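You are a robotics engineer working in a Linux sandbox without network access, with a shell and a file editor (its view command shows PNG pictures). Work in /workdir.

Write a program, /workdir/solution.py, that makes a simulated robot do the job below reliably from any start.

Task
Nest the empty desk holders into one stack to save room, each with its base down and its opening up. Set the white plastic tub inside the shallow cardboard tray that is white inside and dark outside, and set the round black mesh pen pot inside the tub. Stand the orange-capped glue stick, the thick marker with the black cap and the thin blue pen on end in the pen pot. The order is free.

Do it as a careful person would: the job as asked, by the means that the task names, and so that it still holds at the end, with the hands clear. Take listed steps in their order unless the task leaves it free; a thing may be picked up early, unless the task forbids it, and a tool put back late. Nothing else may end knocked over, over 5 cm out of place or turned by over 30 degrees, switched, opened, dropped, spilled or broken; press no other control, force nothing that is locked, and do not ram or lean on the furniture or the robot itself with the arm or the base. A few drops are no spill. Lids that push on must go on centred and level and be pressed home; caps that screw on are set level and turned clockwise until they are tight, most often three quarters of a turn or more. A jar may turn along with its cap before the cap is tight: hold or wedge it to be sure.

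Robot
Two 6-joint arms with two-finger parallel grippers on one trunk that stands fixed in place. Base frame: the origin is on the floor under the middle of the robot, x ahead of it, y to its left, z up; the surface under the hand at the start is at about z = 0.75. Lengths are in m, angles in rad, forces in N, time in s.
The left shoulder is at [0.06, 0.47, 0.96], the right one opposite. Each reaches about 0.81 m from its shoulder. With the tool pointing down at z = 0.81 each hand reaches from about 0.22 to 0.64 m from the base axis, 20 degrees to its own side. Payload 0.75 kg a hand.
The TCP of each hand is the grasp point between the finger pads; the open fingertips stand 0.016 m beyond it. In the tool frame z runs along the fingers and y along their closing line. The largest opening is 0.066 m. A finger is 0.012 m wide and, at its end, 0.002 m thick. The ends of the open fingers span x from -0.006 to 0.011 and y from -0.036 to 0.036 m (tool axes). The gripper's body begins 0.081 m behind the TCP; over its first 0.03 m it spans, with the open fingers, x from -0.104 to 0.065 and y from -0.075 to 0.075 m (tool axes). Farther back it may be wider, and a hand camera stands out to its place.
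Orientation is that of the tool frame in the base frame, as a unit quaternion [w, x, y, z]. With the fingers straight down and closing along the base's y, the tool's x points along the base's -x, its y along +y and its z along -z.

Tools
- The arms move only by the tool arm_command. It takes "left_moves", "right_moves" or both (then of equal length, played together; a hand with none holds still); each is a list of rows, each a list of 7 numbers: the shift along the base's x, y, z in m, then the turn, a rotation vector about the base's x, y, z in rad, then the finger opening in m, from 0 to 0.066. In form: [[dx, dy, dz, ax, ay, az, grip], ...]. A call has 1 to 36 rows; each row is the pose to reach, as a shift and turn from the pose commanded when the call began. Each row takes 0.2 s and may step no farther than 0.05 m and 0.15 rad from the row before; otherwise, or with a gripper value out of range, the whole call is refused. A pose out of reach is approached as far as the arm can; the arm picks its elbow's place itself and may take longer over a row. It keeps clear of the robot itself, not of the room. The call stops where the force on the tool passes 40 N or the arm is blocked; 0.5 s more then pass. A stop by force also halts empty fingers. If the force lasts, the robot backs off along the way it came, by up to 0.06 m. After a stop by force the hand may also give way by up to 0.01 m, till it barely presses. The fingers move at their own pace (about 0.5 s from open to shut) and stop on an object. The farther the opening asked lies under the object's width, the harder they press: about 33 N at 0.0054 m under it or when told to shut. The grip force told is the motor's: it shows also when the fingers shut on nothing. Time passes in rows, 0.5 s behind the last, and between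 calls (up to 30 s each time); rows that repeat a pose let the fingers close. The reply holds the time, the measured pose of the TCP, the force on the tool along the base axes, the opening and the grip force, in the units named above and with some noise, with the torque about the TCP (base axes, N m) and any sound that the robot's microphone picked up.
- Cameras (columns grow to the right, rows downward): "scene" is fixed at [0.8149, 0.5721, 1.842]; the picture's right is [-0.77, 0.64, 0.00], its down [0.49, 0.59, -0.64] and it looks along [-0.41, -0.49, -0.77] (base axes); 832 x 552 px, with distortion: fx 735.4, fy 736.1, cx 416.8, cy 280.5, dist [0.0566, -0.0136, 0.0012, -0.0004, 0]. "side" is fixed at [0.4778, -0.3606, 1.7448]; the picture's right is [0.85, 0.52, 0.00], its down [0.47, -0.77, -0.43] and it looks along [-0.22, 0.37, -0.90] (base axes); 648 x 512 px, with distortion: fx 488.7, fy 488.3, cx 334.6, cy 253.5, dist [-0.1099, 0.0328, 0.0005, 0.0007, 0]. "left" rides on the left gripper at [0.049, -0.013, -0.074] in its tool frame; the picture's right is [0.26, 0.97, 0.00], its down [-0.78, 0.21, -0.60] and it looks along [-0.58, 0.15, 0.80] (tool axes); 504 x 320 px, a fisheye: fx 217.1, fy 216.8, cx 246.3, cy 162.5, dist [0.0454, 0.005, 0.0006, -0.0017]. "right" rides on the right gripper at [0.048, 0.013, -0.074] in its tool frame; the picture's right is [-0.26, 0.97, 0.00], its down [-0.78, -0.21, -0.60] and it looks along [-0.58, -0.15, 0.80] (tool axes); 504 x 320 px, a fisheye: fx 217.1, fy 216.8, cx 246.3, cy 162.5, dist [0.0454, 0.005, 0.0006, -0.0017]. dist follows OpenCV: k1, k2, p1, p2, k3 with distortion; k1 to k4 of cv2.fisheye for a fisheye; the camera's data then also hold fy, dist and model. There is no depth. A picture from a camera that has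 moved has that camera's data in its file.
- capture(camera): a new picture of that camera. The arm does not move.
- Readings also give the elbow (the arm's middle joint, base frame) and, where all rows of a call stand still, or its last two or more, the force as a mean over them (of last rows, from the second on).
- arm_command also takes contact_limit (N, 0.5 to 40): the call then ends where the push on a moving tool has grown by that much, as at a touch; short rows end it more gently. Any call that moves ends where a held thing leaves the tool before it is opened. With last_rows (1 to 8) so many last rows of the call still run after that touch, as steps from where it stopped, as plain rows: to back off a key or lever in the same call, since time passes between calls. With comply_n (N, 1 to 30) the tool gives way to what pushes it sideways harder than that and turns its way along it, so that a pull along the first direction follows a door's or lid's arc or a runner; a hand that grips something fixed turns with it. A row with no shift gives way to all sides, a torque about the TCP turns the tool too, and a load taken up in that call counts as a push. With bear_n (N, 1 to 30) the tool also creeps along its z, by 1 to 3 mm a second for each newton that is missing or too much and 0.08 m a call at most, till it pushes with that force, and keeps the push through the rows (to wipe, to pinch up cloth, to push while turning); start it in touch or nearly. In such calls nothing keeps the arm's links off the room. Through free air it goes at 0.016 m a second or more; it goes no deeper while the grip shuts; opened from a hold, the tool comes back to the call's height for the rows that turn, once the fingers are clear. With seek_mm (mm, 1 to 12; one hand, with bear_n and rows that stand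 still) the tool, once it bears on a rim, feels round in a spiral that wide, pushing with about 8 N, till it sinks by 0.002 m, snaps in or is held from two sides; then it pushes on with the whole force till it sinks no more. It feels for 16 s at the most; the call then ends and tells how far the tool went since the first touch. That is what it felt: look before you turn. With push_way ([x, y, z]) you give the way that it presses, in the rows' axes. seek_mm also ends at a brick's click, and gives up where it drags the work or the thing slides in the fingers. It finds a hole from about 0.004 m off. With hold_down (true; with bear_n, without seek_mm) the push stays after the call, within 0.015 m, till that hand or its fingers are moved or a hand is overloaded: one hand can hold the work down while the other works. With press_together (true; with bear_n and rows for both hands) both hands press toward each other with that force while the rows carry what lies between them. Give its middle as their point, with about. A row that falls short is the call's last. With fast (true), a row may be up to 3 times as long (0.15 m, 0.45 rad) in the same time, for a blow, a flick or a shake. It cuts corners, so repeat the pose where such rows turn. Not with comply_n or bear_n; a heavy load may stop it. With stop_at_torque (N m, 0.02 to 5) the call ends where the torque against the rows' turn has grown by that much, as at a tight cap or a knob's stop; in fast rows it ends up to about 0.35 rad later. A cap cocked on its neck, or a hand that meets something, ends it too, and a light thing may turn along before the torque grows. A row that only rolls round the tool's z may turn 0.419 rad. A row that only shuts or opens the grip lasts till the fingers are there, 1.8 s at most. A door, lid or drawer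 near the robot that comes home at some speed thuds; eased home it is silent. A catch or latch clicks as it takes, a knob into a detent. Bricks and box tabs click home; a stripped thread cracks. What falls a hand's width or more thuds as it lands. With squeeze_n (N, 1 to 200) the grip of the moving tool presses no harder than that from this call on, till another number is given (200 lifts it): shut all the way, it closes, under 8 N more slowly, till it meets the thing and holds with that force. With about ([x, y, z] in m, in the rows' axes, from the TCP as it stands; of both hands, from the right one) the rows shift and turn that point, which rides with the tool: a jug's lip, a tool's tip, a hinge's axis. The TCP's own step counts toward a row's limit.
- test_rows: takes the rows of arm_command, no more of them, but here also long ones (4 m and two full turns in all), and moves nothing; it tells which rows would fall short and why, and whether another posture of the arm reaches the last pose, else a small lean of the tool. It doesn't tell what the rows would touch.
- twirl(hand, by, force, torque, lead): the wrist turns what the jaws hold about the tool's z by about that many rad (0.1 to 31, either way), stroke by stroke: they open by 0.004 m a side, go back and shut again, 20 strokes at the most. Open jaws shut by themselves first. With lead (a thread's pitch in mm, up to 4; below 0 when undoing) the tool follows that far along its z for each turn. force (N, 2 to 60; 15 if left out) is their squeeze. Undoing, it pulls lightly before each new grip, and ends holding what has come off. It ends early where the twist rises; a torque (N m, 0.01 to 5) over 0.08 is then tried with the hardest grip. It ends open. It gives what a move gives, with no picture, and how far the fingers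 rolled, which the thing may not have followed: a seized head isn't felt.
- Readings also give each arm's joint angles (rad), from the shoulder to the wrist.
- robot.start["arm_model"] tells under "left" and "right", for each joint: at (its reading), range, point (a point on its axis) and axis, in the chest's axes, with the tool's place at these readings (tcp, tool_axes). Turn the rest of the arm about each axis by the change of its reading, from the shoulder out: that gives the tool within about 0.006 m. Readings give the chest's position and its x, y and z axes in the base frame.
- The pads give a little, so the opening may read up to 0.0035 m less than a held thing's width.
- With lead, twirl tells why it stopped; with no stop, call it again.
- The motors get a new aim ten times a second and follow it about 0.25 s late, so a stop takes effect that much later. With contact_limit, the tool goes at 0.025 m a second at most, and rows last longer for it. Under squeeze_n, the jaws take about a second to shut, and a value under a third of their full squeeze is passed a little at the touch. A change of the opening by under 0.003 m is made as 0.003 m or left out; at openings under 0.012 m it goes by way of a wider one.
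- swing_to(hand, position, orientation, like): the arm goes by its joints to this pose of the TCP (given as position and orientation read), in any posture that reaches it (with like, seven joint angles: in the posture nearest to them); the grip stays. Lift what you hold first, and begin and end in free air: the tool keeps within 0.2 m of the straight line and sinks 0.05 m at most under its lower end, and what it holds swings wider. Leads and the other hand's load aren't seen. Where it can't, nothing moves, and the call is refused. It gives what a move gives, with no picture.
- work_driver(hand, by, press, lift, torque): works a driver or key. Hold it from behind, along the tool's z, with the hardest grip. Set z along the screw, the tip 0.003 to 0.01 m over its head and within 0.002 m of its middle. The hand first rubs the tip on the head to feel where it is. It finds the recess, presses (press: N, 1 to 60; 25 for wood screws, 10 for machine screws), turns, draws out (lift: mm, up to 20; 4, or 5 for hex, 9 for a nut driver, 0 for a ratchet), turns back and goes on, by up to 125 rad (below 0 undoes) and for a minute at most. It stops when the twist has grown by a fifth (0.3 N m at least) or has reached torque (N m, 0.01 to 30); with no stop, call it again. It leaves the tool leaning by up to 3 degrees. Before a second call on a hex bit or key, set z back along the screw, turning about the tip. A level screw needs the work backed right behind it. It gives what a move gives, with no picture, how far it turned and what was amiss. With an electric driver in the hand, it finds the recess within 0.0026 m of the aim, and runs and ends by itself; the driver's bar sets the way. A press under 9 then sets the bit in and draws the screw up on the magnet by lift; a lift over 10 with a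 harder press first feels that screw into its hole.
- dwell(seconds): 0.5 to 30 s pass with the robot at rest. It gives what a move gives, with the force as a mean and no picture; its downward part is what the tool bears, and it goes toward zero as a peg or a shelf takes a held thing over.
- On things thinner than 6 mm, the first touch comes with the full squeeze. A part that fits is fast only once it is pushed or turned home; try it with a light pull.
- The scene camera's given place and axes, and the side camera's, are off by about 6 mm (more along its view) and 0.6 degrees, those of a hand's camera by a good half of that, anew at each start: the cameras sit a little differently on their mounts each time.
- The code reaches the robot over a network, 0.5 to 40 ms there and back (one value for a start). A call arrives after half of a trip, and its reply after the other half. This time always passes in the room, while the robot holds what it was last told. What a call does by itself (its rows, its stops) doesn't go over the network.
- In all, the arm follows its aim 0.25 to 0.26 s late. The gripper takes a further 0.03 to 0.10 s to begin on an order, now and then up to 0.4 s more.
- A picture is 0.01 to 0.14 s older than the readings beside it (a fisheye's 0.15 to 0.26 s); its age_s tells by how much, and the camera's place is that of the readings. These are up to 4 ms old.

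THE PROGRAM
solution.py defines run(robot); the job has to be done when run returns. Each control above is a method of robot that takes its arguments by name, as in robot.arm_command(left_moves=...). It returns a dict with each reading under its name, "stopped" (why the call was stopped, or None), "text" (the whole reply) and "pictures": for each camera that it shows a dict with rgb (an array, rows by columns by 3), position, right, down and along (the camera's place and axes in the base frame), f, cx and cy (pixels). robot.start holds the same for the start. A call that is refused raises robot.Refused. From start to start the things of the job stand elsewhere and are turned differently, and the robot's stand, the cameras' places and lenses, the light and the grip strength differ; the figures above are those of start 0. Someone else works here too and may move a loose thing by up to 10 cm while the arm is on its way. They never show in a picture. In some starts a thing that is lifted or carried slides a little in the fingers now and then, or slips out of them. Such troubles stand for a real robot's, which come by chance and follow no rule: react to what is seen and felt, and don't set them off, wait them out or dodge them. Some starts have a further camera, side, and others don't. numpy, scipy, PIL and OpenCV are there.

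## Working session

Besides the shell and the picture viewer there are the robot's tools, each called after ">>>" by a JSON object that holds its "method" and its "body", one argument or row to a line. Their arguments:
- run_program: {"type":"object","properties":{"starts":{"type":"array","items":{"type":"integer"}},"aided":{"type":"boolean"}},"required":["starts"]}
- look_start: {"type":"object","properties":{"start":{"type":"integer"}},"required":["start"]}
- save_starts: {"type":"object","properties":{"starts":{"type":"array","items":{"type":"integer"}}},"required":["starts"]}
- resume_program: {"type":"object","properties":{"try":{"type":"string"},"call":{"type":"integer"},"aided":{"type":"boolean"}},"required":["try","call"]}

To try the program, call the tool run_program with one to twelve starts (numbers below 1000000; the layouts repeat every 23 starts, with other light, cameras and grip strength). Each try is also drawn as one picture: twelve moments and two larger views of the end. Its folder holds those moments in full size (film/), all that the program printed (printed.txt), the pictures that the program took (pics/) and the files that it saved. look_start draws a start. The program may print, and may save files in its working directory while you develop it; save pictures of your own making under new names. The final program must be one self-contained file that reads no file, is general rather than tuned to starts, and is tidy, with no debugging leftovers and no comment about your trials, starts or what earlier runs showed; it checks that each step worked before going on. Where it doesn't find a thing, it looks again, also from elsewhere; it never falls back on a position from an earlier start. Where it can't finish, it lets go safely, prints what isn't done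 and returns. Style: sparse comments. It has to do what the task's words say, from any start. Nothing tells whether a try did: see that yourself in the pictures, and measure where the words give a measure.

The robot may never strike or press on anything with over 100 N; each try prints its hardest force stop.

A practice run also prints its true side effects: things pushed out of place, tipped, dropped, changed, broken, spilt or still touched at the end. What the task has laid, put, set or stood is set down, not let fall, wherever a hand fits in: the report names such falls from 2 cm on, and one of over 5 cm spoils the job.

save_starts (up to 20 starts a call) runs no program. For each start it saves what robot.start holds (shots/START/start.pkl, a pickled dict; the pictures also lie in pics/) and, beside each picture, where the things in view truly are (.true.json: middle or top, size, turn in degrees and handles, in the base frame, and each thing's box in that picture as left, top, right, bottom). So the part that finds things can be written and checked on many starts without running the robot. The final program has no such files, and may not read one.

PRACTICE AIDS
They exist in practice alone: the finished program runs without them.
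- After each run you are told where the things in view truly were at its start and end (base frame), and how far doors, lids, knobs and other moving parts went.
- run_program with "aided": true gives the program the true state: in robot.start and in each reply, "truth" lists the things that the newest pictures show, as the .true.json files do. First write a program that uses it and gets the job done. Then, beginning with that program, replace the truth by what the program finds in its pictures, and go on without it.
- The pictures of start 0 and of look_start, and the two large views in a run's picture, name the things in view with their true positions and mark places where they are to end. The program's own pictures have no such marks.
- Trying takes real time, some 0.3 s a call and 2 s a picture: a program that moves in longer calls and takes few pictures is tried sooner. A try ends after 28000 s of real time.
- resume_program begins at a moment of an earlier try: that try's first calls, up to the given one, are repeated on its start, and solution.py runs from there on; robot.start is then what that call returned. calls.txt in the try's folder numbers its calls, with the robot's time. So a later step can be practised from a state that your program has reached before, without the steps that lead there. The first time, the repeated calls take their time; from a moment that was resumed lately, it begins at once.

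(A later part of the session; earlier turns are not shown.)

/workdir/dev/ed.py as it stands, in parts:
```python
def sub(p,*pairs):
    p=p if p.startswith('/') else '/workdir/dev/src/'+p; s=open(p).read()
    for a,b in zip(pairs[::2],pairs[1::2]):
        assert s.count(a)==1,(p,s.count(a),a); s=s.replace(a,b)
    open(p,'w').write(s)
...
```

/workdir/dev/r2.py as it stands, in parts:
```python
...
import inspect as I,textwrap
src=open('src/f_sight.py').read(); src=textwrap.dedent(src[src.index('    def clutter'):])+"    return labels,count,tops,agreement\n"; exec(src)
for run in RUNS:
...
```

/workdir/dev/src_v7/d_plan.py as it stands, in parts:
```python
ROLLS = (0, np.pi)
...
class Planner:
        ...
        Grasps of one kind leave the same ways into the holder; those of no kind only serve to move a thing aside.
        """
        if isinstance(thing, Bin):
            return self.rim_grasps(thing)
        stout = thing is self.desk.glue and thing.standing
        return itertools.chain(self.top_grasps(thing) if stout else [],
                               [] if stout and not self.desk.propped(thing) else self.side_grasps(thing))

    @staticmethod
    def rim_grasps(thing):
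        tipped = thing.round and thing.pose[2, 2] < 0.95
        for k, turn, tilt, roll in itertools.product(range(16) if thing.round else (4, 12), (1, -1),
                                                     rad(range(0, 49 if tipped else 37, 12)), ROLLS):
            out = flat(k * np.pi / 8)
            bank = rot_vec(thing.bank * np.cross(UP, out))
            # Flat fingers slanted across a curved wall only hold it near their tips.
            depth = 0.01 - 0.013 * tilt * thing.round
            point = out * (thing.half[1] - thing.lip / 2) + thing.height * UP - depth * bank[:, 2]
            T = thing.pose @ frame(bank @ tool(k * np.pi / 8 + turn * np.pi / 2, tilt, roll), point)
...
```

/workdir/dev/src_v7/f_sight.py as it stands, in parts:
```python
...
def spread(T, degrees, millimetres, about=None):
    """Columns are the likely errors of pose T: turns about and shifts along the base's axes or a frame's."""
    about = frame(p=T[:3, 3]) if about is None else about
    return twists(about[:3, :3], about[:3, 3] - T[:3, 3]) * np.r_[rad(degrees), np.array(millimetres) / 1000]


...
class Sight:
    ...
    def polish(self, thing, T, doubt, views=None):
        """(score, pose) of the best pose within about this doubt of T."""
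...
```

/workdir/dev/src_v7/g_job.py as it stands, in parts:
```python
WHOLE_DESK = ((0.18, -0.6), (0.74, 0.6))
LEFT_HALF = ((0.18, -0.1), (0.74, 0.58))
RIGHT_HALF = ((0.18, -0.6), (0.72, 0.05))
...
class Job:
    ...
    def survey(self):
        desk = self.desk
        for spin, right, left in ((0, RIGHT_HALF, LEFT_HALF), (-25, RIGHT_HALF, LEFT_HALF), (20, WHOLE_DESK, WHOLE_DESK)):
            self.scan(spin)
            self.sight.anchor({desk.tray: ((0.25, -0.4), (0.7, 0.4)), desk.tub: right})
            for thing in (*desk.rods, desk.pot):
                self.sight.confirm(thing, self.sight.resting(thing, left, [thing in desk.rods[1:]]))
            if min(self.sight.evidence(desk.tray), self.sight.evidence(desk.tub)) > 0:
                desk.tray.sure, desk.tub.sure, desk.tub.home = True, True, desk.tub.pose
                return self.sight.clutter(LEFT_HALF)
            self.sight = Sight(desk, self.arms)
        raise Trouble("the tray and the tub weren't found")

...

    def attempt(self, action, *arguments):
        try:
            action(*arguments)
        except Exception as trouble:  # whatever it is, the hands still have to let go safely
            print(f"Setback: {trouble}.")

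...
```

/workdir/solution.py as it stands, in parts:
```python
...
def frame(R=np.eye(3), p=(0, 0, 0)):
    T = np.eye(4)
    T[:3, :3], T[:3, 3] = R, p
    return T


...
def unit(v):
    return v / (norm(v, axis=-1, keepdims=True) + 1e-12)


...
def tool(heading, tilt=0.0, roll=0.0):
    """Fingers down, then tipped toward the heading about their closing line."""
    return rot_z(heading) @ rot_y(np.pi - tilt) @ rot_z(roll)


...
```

```bash
cd /workdir/dev; python3 margins.py 20 2>&1 | tail -20; cat margins.py | head -30; df -h /workdir | tail -1
```

```text
held inspect blue pen 105 fail 11 pct [0.36 0.38 0.55 0.64] ['124:220', '151:234', '146:250']
held inspect glue stick 90 fail 3 pct [0.1  0.2  0.3  0.42] ['136:123', '132:155', '136:128']
held inspect marker 92 fail 0 pct [0.18 0.26 0.35 0.43] ['153:184', '138:170', '153:189']
held inspect pen pot 148 fail 1 pct [0.09 0.14 0.22 0.3 ] ['139:91', '139:105', '139:108']
held inspect white tub 140 fail 0 pct [0.35 0.39 0.45 0.48] ['148:45', '138:46', '130:57']
held track cardboard tray 140 fail 0 pct [0.04 0.06 0.09 0.12] ['121:48', '144:48', '123:48']
held track pen pot 287 fail 1 pct [0.49 0.56 0.67 0.73] ['153:231', '152:180', '116:190']
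held track white tub 148 fail 0 pct [0.18 0.25 0.31 0.36] ['139:122', '139:101', '139:98']
near track blue pen 136 fail 1 pct [0.11 0.17 0.26 0.3 ] ['119:142', '122:199', '119:165']
near track glue stick 100 fail 8 pct [-0.04  0.05  0.24  0.34] ['128:112', '151:117', '129:122']
near track marker 107 fail 0 pct [0.27 0.34 0.4  0.45] ['144:183', '121:173', '139:172']
near track pen pot 113 fail 0 pct [0.05 0.08 0.15 0.19] ['147:72', '125:108', '147:70']
near track white tub 94 fail 1 pct [0.03 0.04 0.05 0.06] ['121:34', '122:34', '121:36']
round track blue pen 46 fail 0 pct [0.23 0.26 0.47 0.74] ['151:257', '140:246', '114:278']
round track cardboard tray 281 fail 0 pct [0.4  0.62 0.77 0.82] ['119:43', '152:224', '119:108']
round track glue stick 133 fail 0 pct [0.58 0.72 1.1  1.4 ] ['121:318', '154:244', '128:369']
round track marker 92 fail 0 pct [0.49 0.63 0.81 0.97] ['127:194', '150:214', '149:202']
round track pen pot 218 fail 1 pct [0.22 0.53 1.07 1.29] ['117:43', '134:211', '119:163']
round track white tub 279 fail 0 pct [0.56 0.77 1.64 1.76] ['140:218', '137:234', '128:321']
import glob,re,collections,sys
import numpy as np
D=collections.defaultdict(list)
for f in sorted(glob.glob('/workdir/runs/*/dbg.txt')):
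    if int(f.split('/')[3][:3])<int(sys.argv[1]): continue
    ph=None
    for l in open(f):
        if 'fetch ===' in l: ph='near'
        elif 'review ===' in l or ' find ' in l: ph='round'
        elif ' advance ' in l and ph=='near': ph='held'
        m=re.search(r'(\d+) +(track|inspect) (True|False) (.*?) @.*sup ([\d.]+)/([\d.]+)',l)
        if m:
            a,b=float(m[5]),float(m[6]); k=.25 if ph=='round' and m[4] in('glue stick','marker','blue pen') else .4
            D[ph,m[2],m[4]].append((a-k*b-.06 if m[3]=='True' else -1,f.split('/')[3][4:].replace('start','')+':'+m[1]))
for k in sorted(D):
    v=sorted(D[k]); t=[x for x in v if x[0]>-1]; e=np.array([x[0] for x in t])
    print(*k,len(v),'fail',len(v)-len(t),'pct',np.percentile(e,[1,5,25,50]).round(2),[x[1] for x in t[:3]])
/dev/vda        252G  7.2G   74G   9% /
```

```bash
cd /workdir; awk 'length>120{print FNR": "$0}' solution.py; cat dev/ed.py; grep -n "inspect False" runs/02[0-4]*/dbg.txt | cut -c1-190; grep -n "track False white tub" runs/02[0-4]*/dbg.txt | cut -c1-170
```

```text
570:             yield (tilt, roll), tilt + roll / 8 + 60 * (0.056 - opening), top @ frame(tool(heading, tilt, roll)), opening
579:         for end, (direct, back, tilt), roll, bank, slack in itertools.product((1, -1), holds, ROLLS, banks, (0.022, 0.012)):
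1037:         """Fits each (pose, doubt) on trial and adopts the best, if the pictures bear it out; early ones are favoured."""
1064:                 seen = {view: self.polish(thing, T, spread(T, (1.5, 1.5, 3), (15, 15, 6)), [view]) for view in self.views}
1284:         for spin, right, left in ((0, RIGHT_HALF, LEFT_HALF), (-25, RIGHT_HALF, LEFT_HALF), (20, WHOLE_DESK, WHOLE_DESK)):
1410:             return 6 * abs(unit(way[:2]) @ unit(across[:2])) ** 2 + 4 * abs(way[2] + 0.65) + self.sight.random.random() / 2
def sub(p,*pairs):
    p=p if p.startswith('/') else '/workdir/dev/src/'+p; s=open(p).read()
    for a,b in zip(pairs[::2],pairs[1::2]):
        assert s.count(a)==1,(p,s.count(a),a); s=s.replace(a,b)
    open(p,'w').write(s)
def between(p,a,b,new):
    """replace from a up to (not including) b"""
    p=p if p.startswith('/') else '/workdir/dev/src/'+p; s=open(p).read(); assert s.count(a)==1,(s.count(a),a); i=s.index(a); j=s.index(b,i+1) if b else len(s)
    open(p,'w').write(s[:i]+new+s[j:])
runs/022_start132/dbg.txt:128:145    inspect False glue stick @[368 -41 932] lean 1 sup 0.84/2.08 hold [20  0 44] [-0.41, 0.0, -0.91] 
runs/022_start132/dbg.txt:132:150    inspect False glue stick @[366 -37 919] lean 0 sup 0.91/2.17 hold [20  0 44] [-0.41, 0.0, -0.91] 
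runs/022_start132/dbg.txt:140:160    inspect False glue stick @[365 -39 918] lean 0 sup 0.87/2.17 hold [20  0 44] [-0.47, 0.0, -0.88] 
runs/023_start128/dbg.txt:199:250    inspect False blue pen @[345  62 995] lean 1 sup 0.27/1.36 err [-14   0 -62] tilt 88 hold [-22   0  43] [0.73, 0.0, -0.68] 
runs/023_start128/dbg.txt:204:256    inspect False blue pen @[378  18 995] lean 6 sup 0.20/1.36 err [-19   1 -61] tilt 86 hold [-22   0  43] [0.73, 0.0, -0.68] 
runs/023_start128/dbg.txt:208:261    inspect False blue pen @[378  19 981] lean 6 sup 0.17/1.29 err [-19   2 -61] tilt 86 hold [-22   0  43] [0.73, 0.0, -0.68] 
runs/023_start128/dbg.txt:213:267    inspect False blue pen @[378  19 990] lean 6 sup 0.34/1.42 err [-18   3 -62] tilt 87 hold [-22   0  43] [0.73, 0.0, -0.68] 
runs/023_start128/dbg.txt:217:272    inspect False blue pen @[377  17 986] lean 6 sup 0.23/1.36 err [-19   1 -60] tilt 86 hold [-22   0  43] [0.73, 0.0, -0.68] 
runs/023_start128/dbg.txt:222:277    inspect False blue pen @[379  22 997] lean 6 sup 0.27/1.42 err [-18   0 -61] tilt 86 hold [-22   0  43] [0.73, 0.0, -0.68] 
runs/023_start128/dbg.txt:225:281    inspect False blue pen @[379  20 981] lean 6 sup 0.22/1.42 err [-18  -1 -61] tilt 86 hold [-22   0  43] [0.73, 0.0, -0.68] 
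runs/023_start128/dbg.txt:229:286    inspect False blue pen @[377  22 991] lean 6 sup 0.26/1.42 err [-20   1 -61] tilt 87 hold [-22   0  43] [0.73, 0.0, -0.68] 
runs/023_start128/dbg.txt:233:291    inspect False blue pen @[378  19 987] lean 6 sup 0.22/1.36 err [-19  -2 -61] tilt 85 hold [-22   0  43] [0.73, 0.0, -0.68] 
runs/023_start128/dbg.txt:238:297    inspect False blue pen @[378  21 997] lean 6 sup 0.31/1.42 err [-19  -1 -61] tilt 86 hold [-22   0  43] [0.73, 0.0, -0.68] 
runs/023_start128/dbg.txt:242:302    inspect False blue pen @[379  20 979] lean 6 sup 0.27/1.42 err [-19  -1 -61] tilt 86 hold [-22   0  43] [0.73, 0.0, -0.68] 
runs/023_start139/dbg.txt:100:122    inspect False pen pot @[339 -73 793] lean 1 sup 0.14/0.36 err [ 13  17 -49] tilt 53 hold [71 41 26] [-0.97, 0.01, -0.24] 
runs/020_start119/dbg.txt:29: 34    track False white tub @[ 495 -283  800] lean 1 sup 0.04/0.41 err [-16 -51   0] tilt 0 
```

```bash
cd /workdir/dev; python3 - <<'E'
from ed import *
sub('d_plan.py',
'''            yield (tilt, roll), tilt + roll / 8 + 60 * (0.056 - opening), top @ frame(tool(heading, tilt, roll)), opening
''','''            cost = tilt + roll / 8 + 60 * (0.056 - opening)
            yield (tilt, roll), cost, top @ frame(tool(heading, tilt, roll)), opening
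''',
'''        for end, (direct, back, tilt), roll, bank, slack in itertools.product((1, -1), holds, ROLLS, banks, (0.022, 0.012)):
''','''        choices = itertools.product((1, -1), holds, ROLLS, banks, (0.022, 0.012))
        for end, (direct, back, tilt), roll, bank, slack in choices:
''')
sub('f_sight.py',
'''"""Fits each (pose, doubt) on trial and adopts the best, if the pictures bear it out; early ones are favoured."""''',
'''"""Fits each (pose, doubt) and adopts the best, if the pictures bear it out; early ones are favoured."""''',
'''                seen = {view: self.polish(thing, T, spread(T, (1.5, 1.5, 3), (15, 15, 6)), [view]) for view in self.views}
''','''                doubt = spread(T, (1.5, 1.5, 3), (15, 15, 6))
                seen = {view: self.polish(thing, T, doubt, [view]) for view in self.views}
''')
sub('g_job.py',
'''        desk = self.desk
        for spin, right, left in ((0, RIGHT_HALF, LEFT_HALF), (-25, RIGHT_HALF, LEFT_HALF), (20, WHOLE_DESK, WHOLE_DESK)):
''','''        desk, halves = self.desk, (RIGHT_HALF, LEFT_HALF)
        for spin, (right, left) in ((0, halves), (-25, halves), (20, (WHOLE_DESK, WHOLE_DESK))):
''',
'''            return 6 * abs(unit(way[:2]) @ unit(across[:2])) ** 2 + 4 * abs(way[2] + 0.65) + self.sight.random.random() / 2
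''','''            askew = unit(way[:2]) @ unit(across[:2])
            return 6 * askew ** 2 + 4 * abs(way[2] + 0.65) + self.sight.random.random() / 2
''',
'''    def attempt(self, action, *arguments):
''','''    @staticmethod
    def attempt(action, *arguments):
''')
E
./build.sh final; cd ..; awk 'length>120' solution.py | wc -l; md5sum solution.py; tail -5 solution.py
```

```text
1533 ../solution.py
0
cc5aba54e43e90dc55ed1de1ddc75745  solution.py
            print(f"Not done: the {thing.name} isn't seen in the {thing.holder.name}.")


def run(robot):
    Job(robot).run()
```

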